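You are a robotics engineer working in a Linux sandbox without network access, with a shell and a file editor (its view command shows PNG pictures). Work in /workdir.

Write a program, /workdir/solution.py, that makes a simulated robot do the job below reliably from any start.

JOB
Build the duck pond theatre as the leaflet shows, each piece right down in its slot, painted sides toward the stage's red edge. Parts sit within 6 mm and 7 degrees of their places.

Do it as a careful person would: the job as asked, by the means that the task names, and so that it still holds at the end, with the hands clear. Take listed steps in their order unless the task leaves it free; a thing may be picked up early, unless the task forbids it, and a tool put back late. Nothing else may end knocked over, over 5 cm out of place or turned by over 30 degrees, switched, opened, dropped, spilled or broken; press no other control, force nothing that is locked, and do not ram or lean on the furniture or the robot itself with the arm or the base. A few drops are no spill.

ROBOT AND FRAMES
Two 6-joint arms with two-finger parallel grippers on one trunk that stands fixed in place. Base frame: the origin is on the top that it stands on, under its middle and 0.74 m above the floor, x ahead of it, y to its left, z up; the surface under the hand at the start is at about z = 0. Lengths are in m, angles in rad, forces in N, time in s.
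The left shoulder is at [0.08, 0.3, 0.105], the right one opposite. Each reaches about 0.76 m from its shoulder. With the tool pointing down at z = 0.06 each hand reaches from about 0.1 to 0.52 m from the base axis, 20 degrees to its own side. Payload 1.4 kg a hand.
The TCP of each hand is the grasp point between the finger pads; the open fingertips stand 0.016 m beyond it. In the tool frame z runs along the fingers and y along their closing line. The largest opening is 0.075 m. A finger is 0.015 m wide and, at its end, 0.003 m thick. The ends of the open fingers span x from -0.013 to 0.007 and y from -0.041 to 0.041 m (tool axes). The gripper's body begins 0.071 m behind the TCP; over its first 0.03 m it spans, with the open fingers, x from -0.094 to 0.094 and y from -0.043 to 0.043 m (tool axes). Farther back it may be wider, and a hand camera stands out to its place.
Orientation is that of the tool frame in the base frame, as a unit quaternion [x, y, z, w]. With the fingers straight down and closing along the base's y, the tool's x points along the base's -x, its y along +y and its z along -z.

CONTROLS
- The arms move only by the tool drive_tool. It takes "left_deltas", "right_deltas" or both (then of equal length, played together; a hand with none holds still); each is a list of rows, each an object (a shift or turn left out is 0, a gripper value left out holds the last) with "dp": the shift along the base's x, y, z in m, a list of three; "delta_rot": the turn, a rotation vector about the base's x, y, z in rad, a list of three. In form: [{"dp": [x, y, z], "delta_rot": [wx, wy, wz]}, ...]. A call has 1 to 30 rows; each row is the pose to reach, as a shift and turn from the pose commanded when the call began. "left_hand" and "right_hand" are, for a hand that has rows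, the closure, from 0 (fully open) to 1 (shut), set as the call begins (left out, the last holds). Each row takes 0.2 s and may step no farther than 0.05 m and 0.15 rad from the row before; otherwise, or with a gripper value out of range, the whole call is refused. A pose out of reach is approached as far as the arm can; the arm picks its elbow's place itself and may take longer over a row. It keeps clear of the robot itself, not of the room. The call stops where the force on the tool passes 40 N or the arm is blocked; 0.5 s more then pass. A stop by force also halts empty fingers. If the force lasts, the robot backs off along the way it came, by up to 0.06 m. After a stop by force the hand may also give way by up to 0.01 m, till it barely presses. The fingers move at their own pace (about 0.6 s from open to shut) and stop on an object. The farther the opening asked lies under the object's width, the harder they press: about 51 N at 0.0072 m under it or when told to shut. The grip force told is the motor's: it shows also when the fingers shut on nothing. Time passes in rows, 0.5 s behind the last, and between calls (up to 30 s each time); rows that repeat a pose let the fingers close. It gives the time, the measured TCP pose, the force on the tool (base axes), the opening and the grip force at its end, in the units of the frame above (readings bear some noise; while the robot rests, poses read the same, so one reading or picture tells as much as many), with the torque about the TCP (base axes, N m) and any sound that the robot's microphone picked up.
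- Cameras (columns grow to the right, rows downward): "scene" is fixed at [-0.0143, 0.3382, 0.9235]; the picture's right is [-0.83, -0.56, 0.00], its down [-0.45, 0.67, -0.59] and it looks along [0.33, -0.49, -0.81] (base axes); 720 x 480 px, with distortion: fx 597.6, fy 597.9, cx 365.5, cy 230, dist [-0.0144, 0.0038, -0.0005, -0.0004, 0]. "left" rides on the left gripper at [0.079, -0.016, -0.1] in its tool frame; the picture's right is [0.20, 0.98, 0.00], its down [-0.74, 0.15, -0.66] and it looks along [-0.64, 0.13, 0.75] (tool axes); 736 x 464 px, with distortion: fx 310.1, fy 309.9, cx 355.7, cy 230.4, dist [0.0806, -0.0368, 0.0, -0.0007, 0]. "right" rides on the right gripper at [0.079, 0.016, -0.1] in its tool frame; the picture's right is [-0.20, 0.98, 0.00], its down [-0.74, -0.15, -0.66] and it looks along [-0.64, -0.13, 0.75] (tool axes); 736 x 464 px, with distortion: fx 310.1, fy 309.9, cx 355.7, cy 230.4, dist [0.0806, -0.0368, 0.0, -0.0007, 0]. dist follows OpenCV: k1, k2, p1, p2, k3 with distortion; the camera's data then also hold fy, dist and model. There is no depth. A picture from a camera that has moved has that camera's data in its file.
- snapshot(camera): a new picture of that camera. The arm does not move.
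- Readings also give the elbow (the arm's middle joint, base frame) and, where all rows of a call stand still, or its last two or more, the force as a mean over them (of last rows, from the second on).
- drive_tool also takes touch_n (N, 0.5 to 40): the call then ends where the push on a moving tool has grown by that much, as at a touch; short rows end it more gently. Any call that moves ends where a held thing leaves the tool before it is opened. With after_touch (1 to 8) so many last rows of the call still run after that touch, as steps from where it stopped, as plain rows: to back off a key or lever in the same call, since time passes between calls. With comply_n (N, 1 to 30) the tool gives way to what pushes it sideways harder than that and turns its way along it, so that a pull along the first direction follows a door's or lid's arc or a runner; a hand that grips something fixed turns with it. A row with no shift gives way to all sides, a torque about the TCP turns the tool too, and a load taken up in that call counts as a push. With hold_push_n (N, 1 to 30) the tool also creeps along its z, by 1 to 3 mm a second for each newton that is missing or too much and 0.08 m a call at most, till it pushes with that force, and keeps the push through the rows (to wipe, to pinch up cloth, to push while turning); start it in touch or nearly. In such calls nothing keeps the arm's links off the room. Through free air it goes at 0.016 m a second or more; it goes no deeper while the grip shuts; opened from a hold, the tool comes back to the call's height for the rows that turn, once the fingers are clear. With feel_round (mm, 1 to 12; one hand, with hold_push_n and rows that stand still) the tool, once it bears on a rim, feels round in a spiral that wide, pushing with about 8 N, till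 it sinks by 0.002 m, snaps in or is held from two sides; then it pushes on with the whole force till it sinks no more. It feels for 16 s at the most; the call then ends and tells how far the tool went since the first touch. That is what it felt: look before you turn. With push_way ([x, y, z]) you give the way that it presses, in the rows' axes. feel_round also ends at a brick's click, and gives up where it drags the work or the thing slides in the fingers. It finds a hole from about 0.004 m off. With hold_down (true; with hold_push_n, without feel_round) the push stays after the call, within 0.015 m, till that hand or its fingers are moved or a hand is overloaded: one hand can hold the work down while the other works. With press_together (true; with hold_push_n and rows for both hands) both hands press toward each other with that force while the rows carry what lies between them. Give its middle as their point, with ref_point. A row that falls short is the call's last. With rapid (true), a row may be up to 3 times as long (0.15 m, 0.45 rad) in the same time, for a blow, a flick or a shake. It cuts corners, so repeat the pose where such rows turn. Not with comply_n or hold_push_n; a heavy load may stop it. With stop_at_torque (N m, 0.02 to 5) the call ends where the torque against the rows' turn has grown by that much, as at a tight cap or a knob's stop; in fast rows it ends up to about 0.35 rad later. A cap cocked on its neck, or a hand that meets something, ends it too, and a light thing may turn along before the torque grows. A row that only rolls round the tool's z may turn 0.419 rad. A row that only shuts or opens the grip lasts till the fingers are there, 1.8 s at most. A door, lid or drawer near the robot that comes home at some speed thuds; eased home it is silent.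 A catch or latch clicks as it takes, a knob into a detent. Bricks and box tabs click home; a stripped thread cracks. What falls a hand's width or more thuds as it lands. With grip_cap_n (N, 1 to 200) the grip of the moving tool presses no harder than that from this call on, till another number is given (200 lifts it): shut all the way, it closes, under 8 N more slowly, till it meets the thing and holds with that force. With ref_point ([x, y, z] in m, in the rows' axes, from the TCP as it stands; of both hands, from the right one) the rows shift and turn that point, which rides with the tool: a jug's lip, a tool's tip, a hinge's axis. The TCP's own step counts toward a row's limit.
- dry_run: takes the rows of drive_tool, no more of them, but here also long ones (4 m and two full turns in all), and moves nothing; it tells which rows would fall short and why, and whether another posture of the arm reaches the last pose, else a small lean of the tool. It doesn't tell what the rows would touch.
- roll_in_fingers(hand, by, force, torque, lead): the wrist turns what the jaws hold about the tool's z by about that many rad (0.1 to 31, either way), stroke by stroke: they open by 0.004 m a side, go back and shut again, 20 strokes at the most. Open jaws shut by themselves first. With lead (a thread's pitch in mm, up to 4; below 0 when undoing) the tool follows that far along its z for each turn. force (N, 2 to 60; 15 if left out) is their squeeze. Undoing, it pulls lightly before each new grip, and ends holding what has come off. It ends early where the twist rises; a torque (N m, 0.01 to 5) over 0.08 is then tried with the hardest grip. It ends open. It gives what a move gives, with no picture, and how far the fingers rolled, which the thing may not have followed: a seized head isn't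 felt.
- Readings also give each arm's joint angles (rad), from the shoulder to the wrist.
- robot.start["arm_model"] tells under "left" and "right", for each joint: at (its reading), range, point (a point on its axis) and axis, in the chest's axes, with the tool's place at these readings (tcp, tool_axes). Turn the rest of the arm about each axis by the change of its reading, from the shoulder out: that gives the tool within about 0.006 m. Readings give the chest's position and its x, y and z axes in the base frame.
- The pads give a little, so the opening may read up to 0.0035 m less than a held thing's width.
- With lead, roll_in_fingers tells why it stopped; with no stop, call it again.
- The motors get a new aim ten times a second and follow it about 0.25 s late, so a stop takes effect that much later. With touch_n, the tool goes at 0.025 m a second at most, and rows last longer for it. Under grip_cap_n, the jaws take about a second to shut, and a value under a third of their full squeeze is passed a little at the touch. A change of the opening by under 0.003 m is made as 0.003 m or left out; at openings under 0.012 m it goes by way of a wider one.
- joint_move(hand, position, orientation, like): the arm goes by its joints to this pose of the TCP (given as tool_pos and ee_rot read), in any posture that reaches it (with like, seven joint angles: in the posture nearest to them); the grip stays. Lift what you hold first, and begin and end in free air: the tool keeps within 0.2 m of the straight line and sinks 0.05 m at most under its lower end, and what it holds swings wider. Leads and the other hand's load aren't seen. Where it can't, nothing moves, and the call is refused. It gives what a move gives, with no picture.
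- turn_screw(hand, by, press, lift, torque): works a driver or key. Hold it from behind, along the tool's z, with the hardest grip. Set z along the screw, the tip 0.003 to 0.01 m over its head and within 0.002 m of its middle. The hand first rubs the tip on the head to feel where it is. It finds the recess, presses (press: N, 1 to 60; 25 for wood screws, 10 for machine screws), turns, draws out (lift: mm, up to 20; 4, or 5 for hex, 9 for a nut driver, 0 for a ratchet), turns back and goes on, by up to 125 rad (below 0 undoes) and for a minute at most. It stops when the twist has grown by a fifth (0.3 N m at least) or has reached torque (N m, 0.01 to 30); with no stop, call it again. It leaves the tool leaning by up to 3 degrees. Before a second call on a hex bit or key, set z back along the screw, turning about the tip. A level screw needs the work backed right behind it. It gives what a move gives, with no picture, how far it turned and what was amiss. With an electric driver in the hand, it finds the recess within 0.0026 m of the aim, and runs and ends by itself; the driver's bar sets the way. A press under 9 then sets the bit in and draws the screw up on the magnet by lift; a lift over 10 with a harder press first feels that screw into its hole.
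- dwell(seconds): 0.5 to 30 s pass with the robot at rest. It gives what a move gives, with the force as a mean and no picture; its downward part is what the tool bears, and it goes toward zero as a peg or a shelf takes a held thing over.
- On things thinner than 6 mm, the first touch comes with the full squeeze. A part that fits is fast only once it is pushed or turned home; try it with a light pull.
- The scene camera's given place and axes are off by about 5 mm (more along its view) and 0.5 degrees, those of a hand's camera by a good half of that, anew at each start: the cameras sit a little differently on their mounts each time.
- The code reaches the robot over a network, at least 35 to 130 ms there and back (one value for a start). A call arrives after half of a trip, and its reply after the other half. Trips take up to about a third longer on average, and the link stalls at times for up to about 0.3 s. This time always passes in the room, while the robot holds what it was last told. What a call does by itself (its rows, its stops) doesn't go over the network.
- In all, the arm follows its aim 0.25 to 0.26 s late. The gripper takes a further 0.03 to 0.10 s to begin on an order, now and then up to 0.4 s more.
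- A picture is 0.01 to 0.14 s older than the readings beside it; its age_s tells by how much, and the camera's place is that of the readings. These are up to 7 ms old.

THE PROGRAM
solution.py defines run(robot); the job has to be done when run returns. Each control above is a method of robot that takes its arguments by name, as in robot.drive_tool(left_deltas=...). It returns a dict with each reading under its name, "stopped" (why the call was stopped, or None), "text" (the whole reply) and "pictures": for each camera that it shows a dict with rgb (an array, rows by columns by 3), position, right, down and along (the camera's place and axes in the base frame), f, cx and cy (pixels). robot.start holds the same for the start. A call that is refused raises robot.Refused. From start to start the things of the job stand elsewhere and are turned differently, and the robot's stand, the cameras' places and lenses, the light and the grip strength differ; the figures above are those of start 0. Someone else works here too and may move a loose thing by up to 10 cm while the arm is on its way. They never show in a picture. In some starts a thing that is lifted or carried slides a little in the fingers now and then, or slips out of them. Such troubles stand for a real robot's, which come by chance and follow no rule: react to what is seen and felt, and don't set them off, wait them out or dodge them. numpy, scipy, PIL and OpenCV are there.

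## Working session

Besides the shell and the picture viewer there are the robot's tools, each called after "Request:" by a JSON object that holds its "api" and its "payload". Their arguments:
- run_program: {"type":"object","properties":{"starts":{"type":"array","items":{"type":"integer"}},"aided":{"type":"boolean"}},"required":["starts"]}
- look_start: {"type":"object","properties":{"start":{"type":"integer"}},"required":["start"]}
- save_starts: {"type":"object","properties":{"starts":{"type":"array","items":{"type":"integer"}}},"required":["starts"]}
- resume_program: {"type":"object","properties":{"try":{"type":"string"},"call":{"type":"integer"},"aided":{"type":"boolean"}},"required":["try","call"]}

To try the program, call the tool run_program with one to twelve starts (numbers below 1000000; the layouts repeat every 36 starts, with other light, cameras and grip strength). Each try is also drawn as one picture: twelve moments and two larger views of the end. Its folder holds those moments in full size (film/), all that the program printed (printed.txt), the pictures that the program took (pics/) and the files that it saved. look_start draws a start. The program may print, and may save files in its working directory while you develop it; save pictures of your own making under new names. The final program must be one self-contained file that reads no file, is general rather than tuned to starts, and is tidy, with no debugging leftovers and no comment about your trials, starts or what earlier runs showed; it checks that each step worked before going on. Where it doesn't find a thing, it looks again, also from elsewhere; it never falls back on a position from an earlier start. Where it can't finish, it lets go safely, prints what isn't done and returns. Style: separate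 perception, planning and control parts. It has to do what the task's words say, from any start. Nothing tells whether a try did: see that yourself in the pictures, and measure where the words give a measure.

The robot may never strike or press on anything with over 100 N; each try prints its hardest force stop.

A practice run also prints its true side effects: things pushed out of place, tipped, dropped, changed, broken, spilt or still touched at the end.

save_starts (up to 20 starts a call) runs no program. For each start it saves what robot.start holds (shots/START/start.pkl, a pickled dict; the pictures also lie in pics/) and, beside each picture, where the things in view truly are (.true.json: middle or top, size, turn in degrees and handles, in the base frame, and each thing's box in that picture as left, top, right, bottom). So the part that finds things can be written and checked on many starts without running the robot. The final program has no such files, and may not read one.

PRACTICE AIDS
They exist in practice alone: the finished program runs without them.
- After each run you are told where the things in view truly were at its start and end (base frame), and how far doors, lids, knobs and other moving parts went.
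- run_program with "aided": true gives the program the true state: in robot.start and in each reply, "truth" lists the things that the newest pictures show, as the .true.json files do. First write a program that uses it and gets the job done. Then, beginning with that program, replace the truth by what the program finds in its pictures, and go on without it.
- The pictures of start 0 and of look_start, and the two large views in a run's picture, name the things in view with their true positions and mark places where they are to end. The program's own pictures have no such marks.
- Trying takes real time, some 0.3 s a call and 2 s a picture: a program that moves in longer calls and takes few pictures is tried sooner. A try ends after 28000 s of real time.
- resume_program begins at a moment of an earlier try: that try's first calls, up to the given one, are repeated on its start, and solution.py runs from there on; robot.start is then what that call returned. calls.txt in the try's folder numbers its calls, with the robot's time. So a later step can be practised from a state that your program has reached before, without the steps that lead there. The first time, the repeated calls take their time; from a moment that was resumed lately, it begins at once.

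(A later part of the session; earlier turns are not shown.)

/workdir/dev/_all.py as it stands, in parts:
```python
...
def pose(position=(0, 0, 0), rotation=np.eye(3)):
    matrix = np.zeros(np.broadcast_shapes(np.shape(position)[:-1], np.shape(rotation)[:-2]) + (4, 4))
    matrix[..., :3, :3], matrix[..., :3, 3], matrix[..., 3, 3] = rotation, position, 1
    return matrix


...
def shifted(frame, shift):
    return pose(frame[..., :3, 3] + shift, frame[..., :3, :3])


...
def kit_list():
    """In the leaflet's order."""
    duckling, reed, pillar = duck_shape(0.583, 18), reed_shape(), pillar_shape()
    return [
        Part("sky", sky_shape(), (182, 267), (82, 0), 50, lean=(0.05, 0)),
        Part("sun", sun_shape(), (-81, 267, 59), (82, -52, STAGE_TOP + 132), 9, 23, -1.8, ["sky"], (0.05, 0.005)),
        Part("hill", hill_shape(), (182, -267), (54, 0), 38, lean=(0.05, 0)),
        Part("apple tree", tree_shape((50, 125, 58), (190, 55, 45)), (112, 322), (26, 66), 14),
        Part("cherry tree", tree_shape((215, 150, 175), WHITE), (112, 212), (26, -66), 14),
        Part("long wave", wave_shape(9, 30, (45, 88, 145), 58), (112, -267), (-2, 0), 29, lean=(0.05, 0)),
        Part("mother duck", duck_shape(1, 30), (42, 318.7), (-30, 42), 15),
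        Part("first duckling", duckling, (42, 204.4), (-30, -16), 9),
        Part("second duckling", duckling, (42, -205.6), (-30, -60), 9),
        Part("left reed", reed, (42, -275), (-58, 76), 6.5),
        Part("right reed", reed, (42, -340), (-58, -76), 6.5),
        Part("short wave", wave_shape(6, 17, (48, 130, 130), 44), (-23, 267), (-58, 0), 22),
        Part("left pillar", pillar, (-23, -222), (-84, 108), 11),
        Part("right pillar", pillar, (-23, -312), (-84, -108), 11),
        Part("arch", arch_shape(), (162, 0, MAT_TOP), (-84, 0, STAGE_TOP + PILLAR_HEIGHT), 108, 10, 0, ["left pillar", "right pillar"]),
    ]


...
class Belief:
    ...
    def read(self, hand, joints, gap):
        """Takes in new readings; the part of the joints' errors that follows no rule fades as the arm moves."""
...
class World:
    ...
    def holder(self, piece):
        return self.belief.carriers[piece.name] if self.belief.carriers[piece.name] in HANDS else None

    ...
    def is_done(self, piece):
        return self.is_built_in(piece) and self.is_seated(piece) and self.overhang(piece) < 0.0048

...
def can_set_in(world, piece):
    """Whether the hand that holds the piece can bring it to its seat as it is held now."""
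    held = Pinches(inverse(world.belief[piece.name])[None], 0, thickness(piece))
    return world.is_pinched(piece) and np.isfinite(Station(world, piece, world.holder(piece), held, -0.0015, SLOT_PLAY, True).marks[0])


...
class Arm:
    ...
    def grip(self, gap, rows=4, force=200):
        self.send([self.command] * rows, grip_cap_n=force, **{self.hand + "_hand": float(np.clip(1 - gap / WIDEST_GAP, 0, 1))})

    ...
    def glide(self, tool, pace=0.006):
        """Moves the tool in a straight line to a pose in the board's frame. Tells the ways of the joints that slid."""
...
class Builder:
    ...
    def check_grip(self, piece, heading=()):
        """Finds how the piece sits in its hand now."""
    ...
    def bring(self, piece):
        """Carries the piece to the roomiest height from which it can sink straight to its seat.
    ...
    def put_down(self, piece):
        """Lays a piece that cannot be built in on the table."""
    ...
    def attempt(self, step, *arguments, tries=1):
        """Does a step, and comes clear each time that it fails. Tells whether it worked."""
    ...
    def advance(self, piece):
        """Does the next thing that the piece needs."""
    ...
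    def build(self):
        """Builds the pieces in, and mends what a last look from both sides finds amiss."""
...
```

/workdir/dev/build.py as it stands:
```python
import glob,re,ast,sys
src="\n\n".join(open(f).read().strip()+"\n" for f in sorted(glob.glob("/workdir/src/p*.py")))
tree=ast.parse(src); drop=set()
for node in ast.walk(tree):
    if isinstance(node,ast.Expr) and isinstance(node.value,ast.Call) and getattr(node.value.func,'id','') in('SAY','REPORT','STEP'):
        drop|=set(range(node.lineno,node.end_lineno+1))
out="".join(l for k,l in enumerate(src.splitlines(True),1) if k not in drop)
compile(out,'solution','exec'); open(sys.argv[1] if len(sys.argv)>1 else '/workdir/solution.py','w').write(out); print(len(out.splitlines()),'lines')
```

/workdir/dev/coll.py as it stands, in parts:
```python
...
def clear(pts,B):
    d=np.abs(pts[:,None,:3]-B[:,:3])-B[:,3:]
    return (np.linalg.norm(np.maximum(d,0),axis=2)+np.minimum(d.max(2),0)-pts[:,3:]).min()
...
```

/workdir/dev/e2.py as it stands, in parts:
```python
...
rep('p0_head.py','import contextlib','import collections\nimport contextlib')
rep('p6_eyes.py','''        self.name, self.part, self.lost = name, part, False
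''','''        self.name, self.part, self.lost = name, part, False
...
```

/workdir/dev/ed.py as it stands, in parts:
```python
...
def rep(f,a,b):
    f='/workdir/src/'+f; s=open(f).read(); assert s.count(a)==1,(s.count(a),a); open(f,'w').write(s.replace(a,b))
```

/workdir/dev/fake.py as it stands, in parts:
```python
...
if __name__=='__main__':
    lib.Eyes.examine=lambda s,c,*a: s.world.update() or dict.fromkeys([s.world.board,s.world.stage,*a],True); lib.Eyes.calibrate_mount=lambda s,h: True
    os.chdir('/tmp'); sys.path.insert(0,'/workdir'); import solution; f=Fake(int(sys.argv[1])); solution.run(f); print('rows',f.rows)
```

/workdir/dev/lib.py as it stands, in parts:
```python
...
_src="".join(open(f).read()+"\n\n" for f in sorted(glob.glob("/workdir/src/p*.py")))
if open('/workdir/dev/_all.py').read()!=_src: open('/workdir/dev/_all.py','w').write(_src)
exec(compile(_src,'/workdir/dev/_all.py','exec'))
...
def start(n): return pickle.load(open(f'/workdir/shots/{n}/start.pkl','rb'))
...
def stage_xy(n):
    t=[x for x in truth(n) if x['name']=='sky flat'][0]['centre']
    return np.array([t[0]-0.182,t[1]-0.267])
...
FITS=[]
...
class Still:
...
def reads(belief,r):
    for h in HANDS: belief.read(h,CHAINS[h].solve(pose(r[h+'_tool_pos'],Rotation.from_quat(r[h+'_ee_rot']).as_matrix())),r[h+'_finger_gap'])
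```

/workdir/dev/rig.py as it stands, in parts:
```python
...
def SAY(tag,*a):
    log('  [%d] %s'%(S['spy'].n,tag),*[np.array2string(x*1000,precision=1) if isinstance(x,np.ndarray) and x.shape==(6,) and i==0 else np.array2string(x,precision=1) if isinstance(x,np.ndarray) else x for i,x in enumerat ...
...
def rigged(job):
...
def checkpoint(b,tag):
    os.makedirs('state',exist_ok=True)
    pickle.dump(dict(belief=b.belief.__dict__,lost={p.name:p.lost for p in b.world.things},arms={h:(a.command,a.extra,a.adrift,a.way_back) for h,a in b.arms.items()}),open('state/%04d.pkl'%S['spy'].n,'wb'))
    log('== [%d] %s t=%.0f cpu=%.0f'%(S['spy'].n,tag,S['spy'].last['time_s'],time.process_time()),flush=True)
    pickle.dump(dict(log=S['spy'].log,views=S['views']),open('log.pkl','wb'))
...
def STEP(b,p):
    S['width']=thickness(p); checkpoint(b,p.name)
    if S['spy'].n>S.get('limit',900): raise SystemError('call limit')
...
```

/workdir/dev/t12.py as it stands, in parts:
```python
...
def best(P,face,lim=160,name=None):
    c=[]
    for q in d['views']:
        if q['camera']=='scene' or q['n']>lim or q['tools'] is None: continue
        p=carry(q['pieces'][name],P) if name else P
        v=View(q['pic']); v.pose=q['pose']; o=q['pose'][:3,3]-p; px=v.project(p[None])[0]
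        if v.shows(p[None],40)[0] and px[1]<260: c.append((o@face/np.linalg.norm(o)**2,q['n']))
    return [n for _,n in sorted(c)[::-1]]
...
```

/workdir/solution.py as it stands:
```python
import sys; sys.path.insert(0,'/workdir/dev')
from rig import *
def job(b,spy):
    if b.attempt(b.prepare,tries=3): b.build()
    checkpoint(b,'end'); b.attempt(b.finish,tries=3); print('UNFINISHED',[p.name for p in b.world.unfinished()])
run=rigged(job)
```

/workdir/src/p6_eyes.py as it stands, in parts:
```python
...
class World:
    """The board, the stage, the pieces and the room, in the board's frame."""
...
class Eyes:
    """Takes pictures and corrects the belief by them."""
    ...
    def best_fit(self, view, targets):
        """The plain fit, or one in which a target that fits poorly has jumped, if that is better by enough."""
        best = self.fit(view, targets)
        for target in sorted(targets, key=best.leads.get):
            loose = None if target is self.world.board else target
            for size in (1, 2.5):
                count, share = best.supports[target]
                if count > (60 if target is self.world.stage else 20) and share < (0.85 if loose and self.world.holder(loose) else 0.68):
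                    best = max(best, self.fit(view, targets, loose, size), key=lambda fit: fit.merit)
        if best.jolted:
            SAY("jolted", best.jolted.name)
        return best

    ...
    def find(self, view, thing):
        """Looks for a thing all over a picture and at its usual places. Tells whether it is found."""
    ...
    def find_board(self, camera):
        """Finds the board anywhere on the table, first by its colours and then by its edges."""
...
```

```bash
cd /workdir; python3 - <<'EOF'
import sys; sys.path.insert(0,'/workdir/dev')
from ed import *
rep('p6_eyes.py','''        if best.jolted:
            SAY("jolted", best.jolted.name)
''','''        best.jolted and SAY("jolted", best.jolted.name)
''')
s=open('/workdir/dev/build.py').read()
s=s.replace("    if isinstance(node,ast.Expr) and isinstance(node.value,ast.Call) and getattr(node.value.func,'id','') in('SAY','REPORT','STEP'):","    if isinstance(node,ast.Expr) and any(getattr(n,'id','') in('SAY','REPORT','STEP') for n in ast.walk(node)):")
open('/workdir/dev/build.py','w').write(s)
s=open('/workdir/dev/fake.py').read()
s=s.replace("lib.Eyes.calibrate_mount=lambda s,h: True","lib.Eyes.calibrate_mount=lambda s,h: True; lib.Eyes.find=lambda s,v,t: setattr(t,'lost',False) or True")
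open('/workdir/dev/fake.py','w').write(s)
EOF
python3 dev/build.py /tmp/final.py; (timeout 500 python3 dev/fake.py 0 2>&1 | tail -20) &
cat > dev/t66.py <<'EOF'
import sys; sys.path.insert(0,'/workdir/dev')
from lib import *
import lib
lib.SAY=lambda *a:0
for n in map(int,sys.argv[1:]):
    st=start(n); w=World(); e=Eyes(Still(st),w); reads(w.belief,st); ok=e.find_board('scene'); v=e.last_view
    s=FITS[-1].supports; FITS.clear()
    l=e.find(v,w.leaflet)
    print(n,ok,np.round(list(s.values()),2).ravel(),(w.belief['board'][:2,3]-stage_xy(n)).round(4),l,w.leaflet.pose[:3,3].round(3),np.round(list(FITS[-1].supports.values()),2).ravel(),flush=True)
EOF
timeout 560 python3 dev/t66.py $(ls shots); wait
```

```text
2593 lines
0 True [742.86   0.9  615.     0.89] [ 0.0067 -0.0045] True [ 0.247 -0.054 -0.   ] [746.68   0.91 615.     0.89 246.6    0.78]
1 True [615.55   0.95 630.44   0.89] [-0.0033 -0.0124] True [ 0.237  0.026 -0.   ] [616.61   0.94 630.42   0.89 246.9    0.8 ]
10 True [804.2    0.93 683.     0.87] [ 0.0061 -0.0056] True [ 0.249 -0.     0.   ] [810.18   0.93 683.     0.87 298.16   0.88]
11 True [245.41   0.78 196.     0.77] [-0.0182  0.02  ] True [ 0.242 -0.002 -0.   ] [234.97   0.79 201.     0.75  80.16   0.89]
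12 True [594.23   0.97 642.84   0.87] [0.0018 0.0011] True [ 0.24  0.04 -0.  ] [596.47   0.97 642.84   0.88 249.11   0.78]
13 True [813.39   0.95 667.31   0.85] [ 0.0006 -0.0086] True [ 0.241  0.015 -0.   ] [814.65   0.95 668.32   0.84 262.84   0.83]
14 True [696.04   0.93 609.     0.89] [0.0047 0.0039] True [ 0.232 -0.015 -0.   ] [700.32   0.93 609.     0.89 250.39   0.8 ]
15 True [792.02   0.9  625.     0.89] [0.0038 0.0036] True [ 0.248  0.    -0.   ] [795.79   0.9  626.     0.9  255.33   0.73]
16 True [647.74   0.93 672.9    0.89] [-0.0013 -0.0045] False [0.25 0.   0.  ] [647.49   0.93 248.74   0.15]
19 True [759.05   0.97 697.35   0.92] [0.0111 0.0014] True [ 0.239 -0.009 -0.   ] [772.06   0.97 697.34   0.92 249.49   0.66]
2 True [783.2    0.97 687.22   0.87] [ 0.0019 -0.0038] True [ 0.242  0.026 -0.   ] [788.42   0.97 687.21   0.87 265.95   0.8 ]
20 True [603.19   0.93 613.     0.89] [ 0.0027 -0.0035] True [ 0.246 -0.024 -0.   ] [611.23   0.93 613.     0.89 236.89   0.77]
21 True [590.09   0.99 657.     0.91] [-0.001  -0.0053] False [0.25 0.   0.  ] [603.45   0.98 222.87   0.15]
22 True [784.69   0.95 656.74   0.87] [ 0.0064 -0.0023] True [ 0.233 -0.026 -0.   ] [795.7    0.95 656.73   0.87 258.18   0.81]
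23 True [565.32   0.96 642.81   0.93] [-0.0051 -0.0183] False [0.25 0.   0.  ] [579.64   0.95 642.82   0.92 225.06   0.54]
24 True [746.93   0.97 690.92   0.89] [ 0.0027 -0.0055] True [ 0.236  0.037 -0.   ] [764.7    0.97 690.92   0.89 257.23   0.76]
25 True [646.02   0.86 703.51   0.78] [ 0.0011 -0.0032] True [ 0.231  0.028 -0.   ] [649.32   0.86 703.56   0.78 287.06   0.83]
26 True [338.42   0.85 132.72   0.76] [-0.0102 -0.0042] True [ 0.242 -0.039  0.   ] [332.13   0.85 141.19   0.74 125.02   0.76]
27 True [647.89   0.96 642.     0.89] [-0.0058 -0.0075] True [ 0.237 -0.019 -0.   ] [659.66   0.95 642.     0.88 246.27   0.8 ]
28 True [695.43   0.98 649.     0.9 ] [-0.0037 -0.0007] True [ 0.235 -0.029 -0.   ] [697.43   0.98 649.     0.9  236.51   0.72]
29 True [317.51   0.96 451.     0.94] [-0.011  -0.0085] True [ 0.237  0.016 -0.   ] [320.31   0.95 452.     0.94 147.01   0.75]
UNFINISHED []
calls 512 real 120 in calls 1 cpu 118 MB 182
rows 4131
3 True [790.38   0.98 688.71   0.88] [ 0.0044 -0.0121] True [ 0.229 -0.007 -0.   ] [789.14   0.98 688.7    0.88 256.01   0.83]
30 True [451.27   0.94 245.     0.96] [-0.0049  0.0018] True [ 0.237  0.003 -0.   ] [452.22   0.94 250.     0.96 130.45   0.67]
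31 True [435.58   0.93 481.     0.98] [-0.0037 -0.0026] True [ 0.242  0.002 -0.   ] [434.37   0.91 481.     0.96 143.07   0.68]
32 True [760.95   0.88 604.     0.91] [ 0.0045 -0.0011] True [ 0.243 -0.034  0.   ] [770.49   0.87 604.     0.9  243.73   0.77]
33 True [740.42   0.94 679.42   0.87] [-0.005 -0.009] True [ 0.237 -0.017 -0.   ] [735.31   0.95 679.41   0.87 253.7    0.8 ]
34 True [548.89   0.98 646.48   0.93] [-0.0044 -0.0016] False [0.25 0.   0.  ] [561.68   0.99 218.99   0.15]
35 True [791.01   0.98 701.24   0.86] [-0.0038  0.0004] True [ 0.24   0.036 -0.   ] [793.71   0.98 701.27   0.86 267.2    0.83]
360006 True [714.38   0.92 657.     0.87] [0.0024 0.0041] True [ 0.248  0.    -0.   ] [719.66   0.93 657.     0.87 258.97   0.72]
360010 True [843.48   0.95 696.     0.85] [-0.0038 -0.006 ] True [ 0.249 -0.    -0.   ] [844.46   0.95 697.     0.85 294.7    0.87]
360015 True [720.32   0.95 615.     0.88] [-0.0006 -0.0029] True [ 0.248  0.    -0.   ] [728.36   0.94 616.     0.88 247.14   0.71]
360016 True [611.71   0.93 668.     0.88] [0.0003 0.0031] False [0.25 0.   0.  ] [615.2    0.93 254.64   0.12]
4 True [538.97   0.96 636.79   0.87] [-0.0039 -0.0045] True [ 0.237 -0.059 -0.   ] [543.2    0.97 636.84   0.87 225.27   0.65]
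42 True [426.19   0.95 691.23   0.82] [ 0.0018 -0.0054] True [ 0.248 -0.    -0.   ] [430.47   0.94 692.23   0.82 258.09   0.65]
5 True [667.11   0.95 617.     0.88] [0.0003 0.0028] True [ 0.244 -0.045 -0.   ] [668.07   0.95 617.     0.88 244.59   0.76]
51 True [847.93   0.92 661.58   0.88] [-0.0013  0.0034] True [ 0.248  0.    -0.   ] [851.69   0.93 661.61   0.88 263.86   0.74]
52 True [795.73   0.93 693.99   0.85] [-0.0024 -0.0006] True [ 0.237 -0.083 -0.   ] [800.74   0.94 693.98   0.85 256.51   0.69]
53 True [621.56   0.85 126.24   0.9 ] [-0.0043 -0.0028] True [ 0.244 -0.018  0.   ] [628.38   0.85 122.24   0.9  233.58   0.83]
6 True [522.77   0.95 712.13   0.81] [0.0033 0.0045] True [ 0.248 -0.    -0.   ] [531.4    0.96 712.15   0.82 265.59   0.69]
7 True [639.2    0.98 623.51   0.92] [-0.0067 -0.0114] True [ 0.229 -0.013 -0.   ] [643.25   0.97 623.52   0.92 223.03   0.65]
78 True [484.79   0.97 682.8    0.85] [-0.0001 -0.0028] True [ 0.247 -0.    -0.   ] [499.22   0.97 682.81   0.85 253.68   0.62]
8 True [730.09   0.94 649.     0.9 ] [0.0017 0.0094] True [ 0.241 -0.003  0.   ] [732.85   0.94 650.     0.9  278.51   0.94]
82 True [563.21   0.95 671.7    0.86] [0.0026 0.0015] True [ 0.248 -0.    -0.   ] [566.14   0.95 671.71   0.86 253.57   0.68]
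87 True [571.48   0.98 665.2    0.93] [-0.0075  0.0004] False [0.25 0.   0.  ] [572.91   0.98 223.02   0.2 ]
88 True [680.4    0.83 620.     0.91] [ 0.0007 -0.0106] True [ 0.236 -0.082 -0.   ] [687.65   0.82 620.     0.91 235.63   0.74]
9 True [459.25   0.92] [-0.0082  0.0079] True [ 0.232 -0.043 -0.   ] [460.53   0.92 167.55   0.76]
```

```bash
cd /workdir; cat > dev/sol_loose.py <<'EOF'
import sys; sys.path.insert(0,'/workdir/dev')
from rig import *
N=int(os.getcwd().split('start')[-1])
PLAN={0:('apple tree','table'),1:('mother duck','seat'),2:('left pillar','rack'),3:('first duckling','seat'),4:('long wave','rack'),5:('right reed','rack')}
def job(b,spy):
    if not b.attempt(b.prepare,tries=3): return
    w=b.world
    if N in PLAN:
        name,where=PLAN[N]; p=w.pieces[name]; STEP(b,p); b.advance(p); arm=b.arms[w.holder(p)]
        if where=='table': b.put_down(p)
        else:
            if where=='seat':
                while not can_set_in(w,p): b.advance(p)
                b.bring(p); arm=b.arms[w.holder(p)]
            arm.glide(shifted(arm.tool,(-0.02,0.01,0.02))); arm.grip(0.03,6); arm.grip(0,6)
        for k in range(7):
            STEP(b,p); b.attempt(b.advance,p)
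            if w.is_done(p): break
        print('done',w.is_done(p))
    else:
        p=w.pieces['arch']
        for k in range(5):
            STEP(b,p); b.attempt(b.advance,p)
            if w.holder(p) and can_set_in(w,p): print('ready'); b.check_grip(p); break
    checkpoint(b,'end'); b.attempt(b.finish,tries=3)
run=rigged(job)
EOF
cp dev/sol_loose.py solution.py
```

```text
(no output)
```

Request:
{"api": "run_program", "payload": {"starts": [82,6,15,16,0,1,2,3,4,5]}}

```text
start 82: the program ran to its end; ended at 478 s after 137 calls; force stops 0; side effects: none; picture: runs/019_start82/film.png
truly, at the start (base frame, m): sky flat middle [0.509, 0.157, 0.088], turned -90.0 degrees; hill flat middle [0.509, -0.377, 0.056], turned -90.0 degrees; apple tree middle [0.439, 0.212, 0.073], turned -90.0 degrees; cherry tree middle [0.439, 0.102, 0.073], turned -90.0 degrees; long wave strip middle [0.439, -0.377, 0.032], turned -90.0 degrees; mother duck middle [0.369, 0.211, 0.046], turned -90.0 degrees; duckling middle [0.369, 0.096, 0.034], turned -90.0 degrees; duckling middle [0.369, -0.314, 0.034], turned -90.0 degrees; short wave strip middle [0.304, 0.157, 0.026], turned -90.0 degrees; reed clump middle [0.369, -0.385, 0.046], turned -90.0 degrees; reed clump middle [0.369, -0.45, 0.046], turned -90.0 degrees; card sun middle [0.246, 0.157, 0.059], turned -90.0 degrees; curtain pillar middle [0.304, -0.332, 0.087], turned -90.0 degrees; curtain pillar middle [0.304, -0.422, 0.087], turned -90.0 degrees; star arch middle [0.554, -0.284, 0.01], turned 90.0 degrees; theatre board middle [0.374, -0.11, 0.03], turned -90.0 degrees
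truly, at the end (base frame, m): sky flat middle [0.509, 0.157, 0.088], turned -90.0 degrees; hill flat middle [0.509, -0.377, 0.056], turned -90.0 degrees; apple tree middle [0.439, 0.212, 0.073], turned -90.0 degrees; cherry tree middle [0.439, 0.102, 0.073], turned -90.0 degrees; long wave strip middle [0.439, -0.377, 0.032], turned -90.0 degrees; mother duck middle [0.369, 0.211, 0.046], turned -90.0 degrees; duckling middle [0.369, 0.096, 0.034], turned -90.0 degrees; duckling middle [0.369, -0.314, 0.034], turned -90.0 degrees; short wave strip middle [0.304, 0.157, 0.026], turned -90.0 degrees; reed clump middle [0.369, -0.385, 0.046], turned -90.0 degrees; reed clump middle [0.369, -0.45, 0.046], turned -90.0 degrees; card sun middle [0.246, 0.157, 0.059], turned -90.0 degrees; curtain pillar middle [0.304, -0.332, 0.087], turned -90.0 degrees; curtain pillar middle [0.304, -0.422, 0.087], turned -90.0 degrees; star arch middle [0.554, -0.284, 0.01], turned 90.0 degrees; theatre leaflet middle [0.669, -0.11, 0.133], turned -90.0 degrees
A step failed: the arch is not to be found
A step failed: the arch is not to be found
A step failed: the right arm does not reach
calls 137 real 612 in calls 288 cpu 166 MB 238

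start 6: the program ran to its end; ended at 484 s after 142 calls; force stops 0; side effects: none; picture: runs/019_start6/film.png
truly, at the start (base frame, m): sky flat middle [0.509, 0.157, 0.088], turned -90.0 degrees; hill flat middle [0.509, -0.377, 0.056], turned -90.0 degrees; apple tree middle [0.439, 0.212, 0.073], turned -90.0 degrees; cherry tree middle [0.439, 0.102, 0.073], turned -90.0 degrees; long wave strip middle [0.439, -0.377, 0.032], turned -90.0 degrees; mother duck middle [0.369, 0.211, 0.046], turned -90.0 degrees; duckling middle [0.369, 0.096, 0.034], turned -90.0 degrees; duckling middle [0.369, -0.314, 0.034], turned -90.0 degrees; short wave strip middle [0.304, 0.157, 0.026], turned -90.0 degrees; reed clump middle [0.369, -0.385, 0.046], turned -90.0 degrees; reed clump middle [0.369, -0.45, 0.046], turned -90.0 degrees; card sun middle [0.246, 0.157, 0.059], turned -90.0 degrees; curtain pillar middle [0.304, -0.332, 0.087], turned -90.0 degrees; curtain pillar middle [0.304, -0.422, 0.087], turned -90.0 degrees; star arch middle [0.548, -0.073, 0.02], turned 91.0 degrees; theatre board middle [0.374, -0.11, 0.03], turned -90.0 degrees
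truly, at the end (base frame, m): sky flat middle [0.509, 0.157, 0.088], turned -90.0 degrees; hill flat middle [0.509, -0.377, 0.056], turned -90.0 degrees; apple tree middle [0.439, 0.212, 0.073], turned -90.0 degrees; cherry tree middle [0.439, 0.102, 0.073], turned -90.0 degrees; long wave strip middle [0.439, -0.377, 0.032], turned -90.0 degrees; mother duck middle [0.369, 0.211, 0.046], turned -90.0 degrees; duckling middle [0.369, 0.096, 0.034], turned -90.0 degrees; duckling middle [0.369, -0.314, 0.034], turned -90.0 degrees; short wave strip middle [0.304, 0.157, 0.026], turned -90.0 degrees; reed clump middle [0.369, -0.385, 0.046], turned -90.0 degrees; reed clump middle [0.369, -0.45, 0.046], turned -90.0 degrees; card sun middle [0.246, 0.157, 0.059], turned -90.0 degrees; curtain pillar middle [0.304, -0.332, 0.087], turned -90.0 degrees; curtain pillar middle [0.304, -0.422, 0.087], turned -90.0 degrees; star arch middle [0.22, -0.565, 0.02], turned -59.0 degrees
A step failed: the arch is not to be found
ready
!! 132 drive_tool None ["right hand out of reach, approached as far as the arm can: row 6 (row 6: the arm would meet the robot's body; short by 0.003 m and 0.0 rad)", "right joints allow a turn about the tool's z of: [1.92, 0.0]"]
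A step failed: the right arm stopped: out of reach
calls 142 real 628 in calls 320 cpu 143 MB 243

start 15: the program ran to its end; ended at 188 s after 58 calls; force stops 0; side effects: none; picture: runs/019_start15/film.png
truly, at the start (base frame, m): sky flat middle [0.459, 0.107, 0.088], turned -90.0 degrees; hill flat middle [0.459, -0.427, 0.056], turned -90.0 degrees; apple tree middle [0.389, 0.162, 0.073], turned -90.0 degrees; cherry tree middle [0.389, 0.052, 0.073], turned -90.0 degrees; long wave strip middle [0.389, -0.427, 0.032], turned -90.0 degrees; mother duck middle [0.319, 0.161, 0.046], turned -90.0 degrees; duckling middle [0.319, 0.046, 0.034], turned -90.0 degrees; duckling middle [0.319, -0.364, 0.034], turned -90.0 degrees; short wave strip middle [0.254, 0.107, 0.026], turned -90.0 degrees; reed clump middle [0.319, -0.435, 0.046], turned -90.0 degrees; reed clump middle [0.319, -0.5, 0.046], turned -90.0 degrees; card sun middle [0.196, 0.107, 0.059], turned -90.0 degrees; curtain pillar middle [0.254, -0.382, 0.087], turned -90.0 degrees; curtain pillar middle [0.254, -0.472, 0.087], turned -90.0 degrees; star arch middle [0.498, -0.288, 0.02], turned -92.0 degrees
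truly, at the end (base frame, m): sky flat middle [0.459, 0.107, 0.088], turned -90.0 degrees; hill flat middle [0.459, -0.427, 0.056], turned -90.0 degrees; apple tree middle [0.389, 0.162, 0.073], turned -90.0 degrees; cherry tree middle [0.389, 0.052, 0.073], turned -90.0 degrees; long wave strip middle [0.389, -0.427, 0.032], turned -90.0 degrees; mother duck middle [0.319, 0.161, 0.046], turned -90.0 degrees; duckling middle [0.319, 0.046, 0.034], turned -90.0 degrees; duckling middle [0.319, -0.364, 0.034], turned -90.0 degrees; short wave strip middle [0.254, 0.107, 0.026], turned -90.0 degrees; reed clump middle [0.319, -0.435, 0.046], turned -90.0 degrees; reed clump middle [0.319, -0.5, 0.046], turned -90.0 degrees; card sun middle [0.196, 0.107, 0.059], turned -90.0 degrees; curtain pillar middle [0.254, -0.382, 0.087], turned -90.0 degrees; curtain pillar middle [0.254, -0.472, 0.087], turned -90.0 degrees; star arch middle [0.074, -0.605, 0.006], turned -118.0 degrees
ready
calls 58 real 261 in calls 130 cpu 48 MB 238

start 16: the program ran to its end; ended at 203 s after 59 calls; force stops 0; side effects: none; picture: runs/019_start16/film.png
truly, at the start (base frame, m): sky flat middle [0.459, 0.107, 0.088], turned -90.0 degrees; hill flat middle [0.459, -0.427, 0.056], turned -90.0 degrees; apple tree middle [0.389, 0.162, 0.073], turned -90.0 degrees; cherry tree middle [0.389, 0.052, 0.073], turned -90.0 degrees; long wave strip middle [0.389, -0.427, 0.032], turned -90.0 degrees; mother duck middle [0.319, 0.161, 0.046], turned -90.0 degrees; duckling middle [0.319, 0.046, 0.034], turned -90.0 degrees; duckling middle [0.319, -0.364, 0.034], turned -90.0 degrees; short wave strip middle [0.254, 0.107, 0.026], turned -90.0 degrees;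 reed clump middle [0.319, -0.435, 0.046], turned -90.0 degrees; reed clump middle [0.319, -0.5, 0.046], turned -90.0 degrees; card sun middle [0.196, 0.107, 0.059], turned -90.0 degrees; curtain pillar middle [0.254, -0.382, 0.087], turned -90.0 degrees; curtain pillar middle [0.254, -0.472, 0.087], turned -90.0 degrees; star arch middle [0.471, -0.176, 0.029], turned -88.0 degrees
truly, at the end (base frame, m): sky flat middle [0.459, 0.107, 0.088], turned -90.0 degrees; hill flat middle [0.459, -0.427, 0.056], turned -90.0 degrees; apple tree middle [0.389, 0.162, 0.073], turned -90.0 degrees; cherry tree middle [0.389, 0.052, 0.073], turned -90.0 degrees; long wave strip middle [0.389, -0.427, 0.032], turned -90.0 degrees; mother duck middle [0.319, 0.161, 0.046], turned -90.0 degrees; duckling middle [0.319, 0.046, 0.034], turned -90.0 degrees; duckling middle [0.319, -0.364, 0.034], turned -90.0 degrees; short wave strip middle [0.254, 0.107, 0.026], turned -90.0 degrees; reed clump middle [0.319, -0.435, 0.046], turned -90.0 degrees; reed clump middle [0.319, -0.5, 0.046], turned -90.0 degrees; curtain pillar middle [0.254, -0.382, 0.087], turned -90.0 degrees; curtain pillar middle [0.254, -0.472, 0.087], turned -90.0 degrees; star arch middle [0.066, -0.515, 0.006], turned -54.0 degrees
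ready
calls 59 real 296 in calls 139 cpu 57 MB 236

start 0: the program ran to its end; ended at 355 s after 115 calls; force stops 0; side effects: none; picture: runs/019_start0/film.png
truly, at the start (base frame, m): sky flat middle [0.459, 0.107, 0.088], turned -90.0 degrees; hill flat middle [0.459, -0.427, 0.056], turned -90.0 degrees; apple tree middle [0.389, 0.162, 0.073], turned -90.0 degrees; cherry tree middle [0.389, 0.052, 0.073], turned -90.0 degrees; long wave strip middle [0.389, -0.427, 0.032], turned -90.0 degrees; mother duck middle [0.319, 0.161, 0.046], turned -90.0 degrees; duckling middle [0.319, 0.046, 0.034], turned -90.0 degrees; duckling middle [0.319, -0.364, 0.034], turned -90.0 degrees; short wave strip middle [0.254, 0.107, 0.026], turned -90.0 degrees; reed clump middle [0.319, -0.435, 0.046], turned -90.0 degrees; reed clump middle [0.319, -0.5, 0.046], turned -90.0 degrees; card sun middle [0.196, 0.107, 0.059], turned -90.0 degrees; curtain pillar middle [0.254, -0.382, 0.087], turned -90.0 degrees; curtain pillar middle [0.254, -0.472, 0.087], turned -90.0 degrees; star arch middle [0.439, -0.16, 0.029], turned -90.0 degrees
truly, at the end (base frame, m): sky flat middle [0.459, 0.107, 0.088], turned -90.0 degrees; hill flat middle [0.459, -0.427, 0.056], turned -90.0 degrees; apple tree middle [0.303, -0.094, 0.078], turned -90.0 degrees; cherry tree middle [0.389, 0.052, 0.073], turned -90.0 degrees; long wave strip middle [0.389, -0.427, 0.032], turned -90.0 degrees; mother duck middle [0.319, 0.161, 0.046], turned -90.0 degrees; duckling middle [0.319, 0.046, 0.034], turned -90.0 degrees; duckling middle [0.319, -0.364, 0.034], turned -90.0 degrees; short wave strip middle [0.254, 0.107, 0.026], turned -90.0 degrees; reed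 clump middle [0.319, -0.435, 0.046], turned -90.0 degrees; reed clump middle [0.319, -0.5, 0.046], turned -90.0 degrees; card sun middle [0.196, 0.107, 0.059], turned -90.0 degrees; curtain pillar middle [0.254, -0.382, 0.087], turned -90.0 degrees; curtain pillar middle [0.254, -0.472, 0.087], turned -90.0 degrees; star arch middle [0.439, -0.16, 0.029], turned -90.0 degrees
done True
calls 115 real 504 in calls 286 cpu 86 MB 302

start 1: the program ran to its end; ended at 539 s after 128 calls; force stops 0; side effects: none; picture: runs/019_start1/film.png
truly, at the start (base frame, m): sky flat middle [0.459, 0.107, 0.088], turned -90.0 degrees; hill flat middle [0.459, -0.427, 0.056], turned -90.0 degrees; apple tree middle [0.389, 0.162, 0.073], turned -90.0 degrees; cherry tree middle [0.389, 0.052, 0.073], turned -90.0 degrees; long wave strip middle [0.389, -0.427, 0.032], turned -90.0 degrees; mother duck middle [0.319, 0.161, 0.046], turned -90.0 degrees; duckling middle [0.319, 0.046, 0.034], turned -90.0 degrees; duckling middle [0.319, -0.364, 0.034], turned -90.0 degrees; short wave strip middle [0.254, 0.107, 0.026], turned -90.0 degrees; reed clump middle [0.319, -0.435, 0.046], turned -90.0 degrees; reed clump middle [0.319, -0.5, 0.046], turned -90.0 degrees; card sun middle [0.196, 0.107, 0.059], turned -90.0 degrees; curtain pillar middle [0.254, -0.382, 0.087], turned -90.0 degrees; curtain pillar middle [0.254, -0.472, 0.087], turned -90.0 degrees; star arch middle [0.439, -0.16, 0.029], turned -90.0 degrees
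truly, at the end (base frame, m): sky flat middle [0.459, 0.107, 0.088], turned -90.0 degrees; hill flat middle [0.459, -0.427, 0.056], turned -90.0 degrees; apple tree middle [0.389, 0.162, 0.073], turned -90.0 degrees; cherry tree middle [0.389, 0.052, 0.073], turned -90.0 degrees; long wave strip middle [0.389, -0.427, 0.032], turned -90.0 degrees; mother duck middle [0.28, 0.257, 0.002], turned 9.0 degrees; duckling middle [0.319, 0.045, 0.034], turned -90.0 degrees; duckling middle [0.319, -0.365, 0.034], turned -90.0 degrees; short wave strip middle [0.254, 0.107, 0.026], turned -90.0 degrees; reed clump middle [0.319, -0.435, 0.046], turned -90.0 degrees; reed clump middle [0.319, -0.5, 0.046], turned -90.0 degrees; card sun middle [0.196, 0.107, 0.059], turned -90.0 degrees; curtain pillar middle [0.254, -0.382, 0.087], turned -90.0 degrees; curtain pillar middle [0.254, -0.472, 0.087], turned -90.0 degrees; star arch middle [0.439, -0.16, 0.029], turned -90.0 degrees
A step failed: the mother duck is not to be seen in the hand
A step failed: the mother duck is not to be seen in the hand
A step failed: the mother duck is not to be seen in the hand
A step failed: the mother duck is not to be seen in the hand
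A step failed: the mother duck is not to be seen in the hand
A step failed: the mother duck is not to be seen in the hand
A step failed: no free path for the right arm
done False
calls 128 real 966 in calls 656 cpu 179 MB 229

start 2: the program ran to its end; ended at 356 s after 129 calls; force stops 0; side effects: none; picture: runs/019_start2/film.png
truly, at the start (base frame, m): sky flat middle [0.459, 0.107, 0.088], turned -90.0 degrees; hill flat middle [0.459, -0.427, 0.056], turned -90.0 degrees; apple tree middle [0.389, 0.162, 0.073], turned -90.0 degrees; cherry tree middle [0.389, 0.052, 0.073], turned -90.0 degrees; long wave strip middle [0.389, -0.427, 0.032], turned -90.0 degrees; mother duck middle [0.319, 0.161, 0.046], turned -90.0 degrees; duckling middle [0.319, 0.046, 0.034], turned -90.0 degrees; duckling middle [0.319, -0.364, 0.034], turned -90.0 degrees; short wave strip middle [0.254, 0.107, 0.026], turned -90.0 degrees; reed clump middle [0.319, -0.435, 0.046], turned -90.0 degrees; reed clump middle [0.319, -0.5, 0.046], turned -90.0 degrees; card sun middle [0.196, 0.107, 0.059], turned -90.0 degrees; curtain pillar middle [0.254, -0.382, 0.087], turned -90.0 degrees; curtain pillar middle [0.254, -0.472, 0.087], turned -90.0 degrees; star arch middle [0.439, -0.16, 0.029], turned -90.0 degrees; theatre stage middle [0.277, -0.16, 0.019], turned -90.0 degrees
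truly, at the end (base frame, m): sky flat middle [0.459, 0.107, 0.088], turned -90.0 degrees; hill flat middle [0.459, -0.427, 0.056], turned -90.0 degrees; apple tree middle [0.389, 0.163, 0.073], turned -90.0 degrees; cherry tree middle [0.389, 0.053, 0.073], turned -90.0 degrees; long wave strip middle [0.389, -0.427, 0.032], turned -90.0 degrees; mother duck middle [0.319, 0.162, 0.046], turned -90.0 degrees; duckling middle [0.319, 0.046, 0.034], turned -90.0 degrees; duckling middle [0.319, -0.364, 0.034], turned -90.0 degrees; short wave strip middle [0.254, 0.107, 0.026], turned -90.0 degrees; reed clump middle [0.319, -0.435, 0.046], turned -90.0 degrees; reed clump middle [0.319, -0.5, 0.046], turned -90.0 degrees; card sun middle [0.196, 0.107, 0.059], turned -90.0 degrees; curtain pillar middle [0.183, -0.005, 0.092], turned -94.0 degrees; curtain pillar middle [0.254, -0.471, 0.087], turned -90.0 degrees; star arch middle [0.439, -0.16, 0.029], turned -90.0 degrees
A step failed: the left pillar is not to be seen in the hand
A step failed: the left pillar is not to be seen in the hand
A step failed: the left pillar is not to be seen in the hand
A step failed: the left pillar is not down in its seat
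done True
calls 129 real 612 in calls 410 cpu 92 MB 231

start 3: the program ran to its end; ended at 1013 s after 267 calls; force stops 0; side effects: none; picture: runs/019_start3/film.png
truly, at the start (base frame, m): sky flat middle [0.459, 0.107, 0.088], turned -90.0 degrees; hill flat middle [0.459, -0.427, 0.056], turned -90.0 degrees; apple tree middle [0.389, 0.162, 0.073], turned -90.0 degrees; cherry tree middle [0.389, 0.052, 0.073], turned -90.0 degrees; long wave strip middle [0.389, -0.427, 0.032], turned -90.0 degrees; mother duck middle [0.319, 0.161, 0.046], turned -90.0 degrees; duckling middle [0.319, 0.046, 0.034], turned -90.0 degrees; duckling middle [0.319, -0.364, 0.034], turned -90.0 degrees; short wave strip middle [0.254, 0.107, 0.026], turned -90.0 degrees; reed clump middle [0.319, -0.435, 0.046], turned -90.0 degrees; reed clump middle [0.319, -0.5, 0.046], turned -90.0 degrees; card sun middle [0.196, 0.107, 0.059], turned -90.0 degrees; curtain pillar middle [0.254, -0.382, 0.087], turned -90.0 degrees; curtain pillar middle [0.254, -0.472, 0.087], turned -90.0 degrees; star arch middle [0.439, -0.16, 0.029], turned -90.0 degrees
truly, at the end (base frame, m): sky flat middle [0.459, 0.107, 0.088], turned -90.0 degrees; hill flat middle [0.459, -0.427, 0.056], turned -90.0 degrees; apple tree middle [0.389, 0.162, 0.073], turned -90.0 degrees; cherry tree middle [0.389, 0.052, 0.073], turned -90.0 degrees; long wave strip middle [0.389, -0.427, 0.032], turned -90.0 degrees; mother duck middle [0.319, 0.161, 0.046], turned -90.0 degrees; duckling middle [0.226, -0.164, 0.044], turned -90.0 degrees; duckling middle [0.319, -0.364, 0.034], turned -90.0 degrees; short wave strip middle [0.254, 0.107, 0.026], turned -90.0 degrees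; reed clump middle [0.319, -0.435, 0.046], turned -90.0 degrees; reed clump middle [0.319, -0.5, 0.046], turned -90.0 degrees; card sun middle [0.196, 0.107, 0.059], turned -90.0 degrees; curtain pillar middle [0.254, -0.382, 0.087], turned -90.0 degrees; curtain pillar middle [0.254, -0.472, 0.087], turned -90.0 degrees; star arch middle [0.439, -0.16, 0.029], turned -90.0 degrees
A step failed: the first duckling has slipped out of the right hand
A step failed: the first duckling is not to be found
A step failed: the first duckling is not to be found
A step failed: the first duckling is not to be found
A step failed: the first duckling is not to be found
A step failed: the first duckling is not to be found
A step failed: the first duckling is not to be found
done False
calls 267 real 1259 in calls 757 cpu 341 MB 320

start 4: the program ran to its end; ended at 397 s after 131 calls; force stops 0; side effects: none; picture: runs/019_start4/film.png
truly, at the start (base frame, m): sky flat middle [0.459, 0.107, 0.088], turned -90.0 degrees; hill flat middle [0.459, -0.427, 0.056], turned -90.0 degrees; apple tree middle [0.389, 0.162, 0.073], turned -90.0 degrees; cherry tree middle [0.389, 0.052, 0.073], turned -90.0 degrees; long wave strip middle [0.389, -0.427, 0.032], turned -90.0 degrees; mother duck middle [0.319, 0.161, 0.046], turned -90.0 degrees; duckling middle [0.319, 0.046, 0.034], turned -90.0 degrees; duckling middle [0.319, -0.364, 0.034], turned -90.0 degrees; short wave strip middle [0.254, 0.107, 0.026], turned -90.0 degrees; reed clump middle [0.319, -0.435, 0.046], turned -90.0 degrees; reed clump middle [0.319, -0.5, 0.046], turned -90.0 degrees; card sun middle [0.196, 0.107, 0.059], turned -90.0 degrees; curtain pillar middle [0.254, -0.382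, 0.087], turned -90.0 degrees; curtain pillar middle [0.254, -0.472, 0.087], turned -90.0 degrees; star arch middle [0.439, -0.16, 0.029], turned -90.0 degrees
truly, at the end (base frame, m): sky flat middle [0.459, 0.107, 0.088], turned -90.0 degrees; hill flat middle [0.459, -0.427, 0.056], turned -90.0 degrees; cherry tree middle [0.389, 0.052, 0.073], turned -90.0 degrees; long wave strip middle [0.275, -0.159, 0.037], turned -90.0 degrees; mother duck middle [0.319, 0.161, 0.046], turned -90.0 degrees; duckling middle [0.319, -0.364, 0.034], turned -90.0 degrees; short wave strip middle [0.254, 0.107, 0.026], turned -90.0 degrees; reed clump middle [0.319, -0.435, 0.046], turned -90.0 degrees; reed clump middle [0.319, -0.5, 0.046], turned -90.0 degrees; card sun middle [0.196, 0.107, 0.059], turned -90.0 degrees; curtain pillar middle [0.254, -0.382, 0.087], turned -90.0 degrees; curtain pillar middle [0.254, -0.472, 0.087], turned -90.0 degrees; star arch middle [0.439, -0.16, 0.029], turned -90.0 degrees
A step failed: the long wave has slipped out of the right hand
!! 58 drive_tool stopped in row 3 (right hand): the held thing left the tool; the commanded pose is now the measured one ["right joints allow a turn about the tool's z of: [1.047, -3.142]", 'stopped in row 3 (right hand): the held thing left the tool; the commanded pose is now the measured one']
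A step failed: the right arm stopped: stopped in row 3 (right hand): the held thing left the tool; the commanded pose is now the measured one
A step failed: the fingers have missed the long wave
done True
calls 131 real 563 in calls 308 cpu 108 MB 237

start 5: the program ran to its end; ended at 262 s after 85 calls; force stops 0; side effects: none; picture: runs/019_start5/film.png
truly, at the start (base frame, m): sky flat middle [0.459, 0.107, 0.088], turned -90.0 degrees; hill flat middle [0.459, -0.427, 0.056], turned -90.0 degrees; apple tree middle [0.389, 0.162, 0.073], turned -90.0 degrees; cherry tree middle [0.389, 0.052, 0.073], turned -90.0 degrees; long wave strip middle [0.389, -0.427, 0.032], turned -90.0 degrees; mother duck middle [0.319, 0.161, 0.046], turned -90.0 degrees; duckling middle [0.319, 0.046, 0.034], turned -90.0 degrees; duckling middle [0.319, -0.364, 0.034], turned -90.0 degrees; short wave strip middle [0.254, 0.107, 0.026], turned -90.0 degrees; reed clump middle [0.319, -0.435, 0.046], turned -90.0 degrees; reed clump middle [0.319, -0.5, 0.046], turned -90.0 degrees; card sun middle [0.196, 0.107, 0.059], turned -90.0 degrees; curtain pillar middle [0.254, -0.382, 0.087], turned -90.0 degrees; curtain pillar middle [0.254, -0.472, 0.087], turned -90.0 degrees; star arch middle [0.439, -0.16, 0.029], turned -90.0 degrees; theatre stage middle [0.277, -0.16, 0.019], turned -90.0 degrees
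truly, at the end (base frame, m): sky flat middle [0.459, 0.107, 0.088], turned -90.0 degrees; hill flat middle [0.459, -0.427, 0.056], turned -90.0 degrees; apple tree middle [0.389, 0.162, 0.073], turned -90.0 degrees; cherry tree middle [0.389, 0.052, 0.073], turned -90.0 degrees; long wave strip middle [0.389, -0.427, 0.032], turned -90.0 degrees; mother duck middle [0.319, 0.161, 0.046], turned -90.0 degrees; duckling middle [0.319, 0.046, 0.034], turned -90.0 degrees; duckling middle [0.319, -0.364, 0.034], turned -90.0 degrees; short wave strip middle [0.254, 0.107, 0.026], turned -90.0 degrees; reed clump middle [0.319, -0.435, 0.046], turned -90.0 degrees; reed clump middle [0.041, -0.684, 0.002], turned 142.0 degrees; card sun middle [0.196, 0.107, 0.059], turned -90.0 degrees; curtain pillar middle [0.254, -0.382, 0.087], turned -90.0 degrees; curtain pillar middle [0.254, -0.472, 0.087], turned -90.0 degrees; star arch middle [0.439, -0.16, 0.029], turned -90.0 degrees
A step failed: the right reed is not to be seen in the hand
A step failed: the right reed is not to be seen in the hand
A step failed: the right reed is not to be seen in the hand
A step failed: no way to grasp the right reed
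A step failed: no way to grasp the right reed
A step failed: no way to grasp the right reed
A step failed: no way to grasp the right reed
done False
calls 85 real 434 in calls 252 cpu 68 MB 231
```

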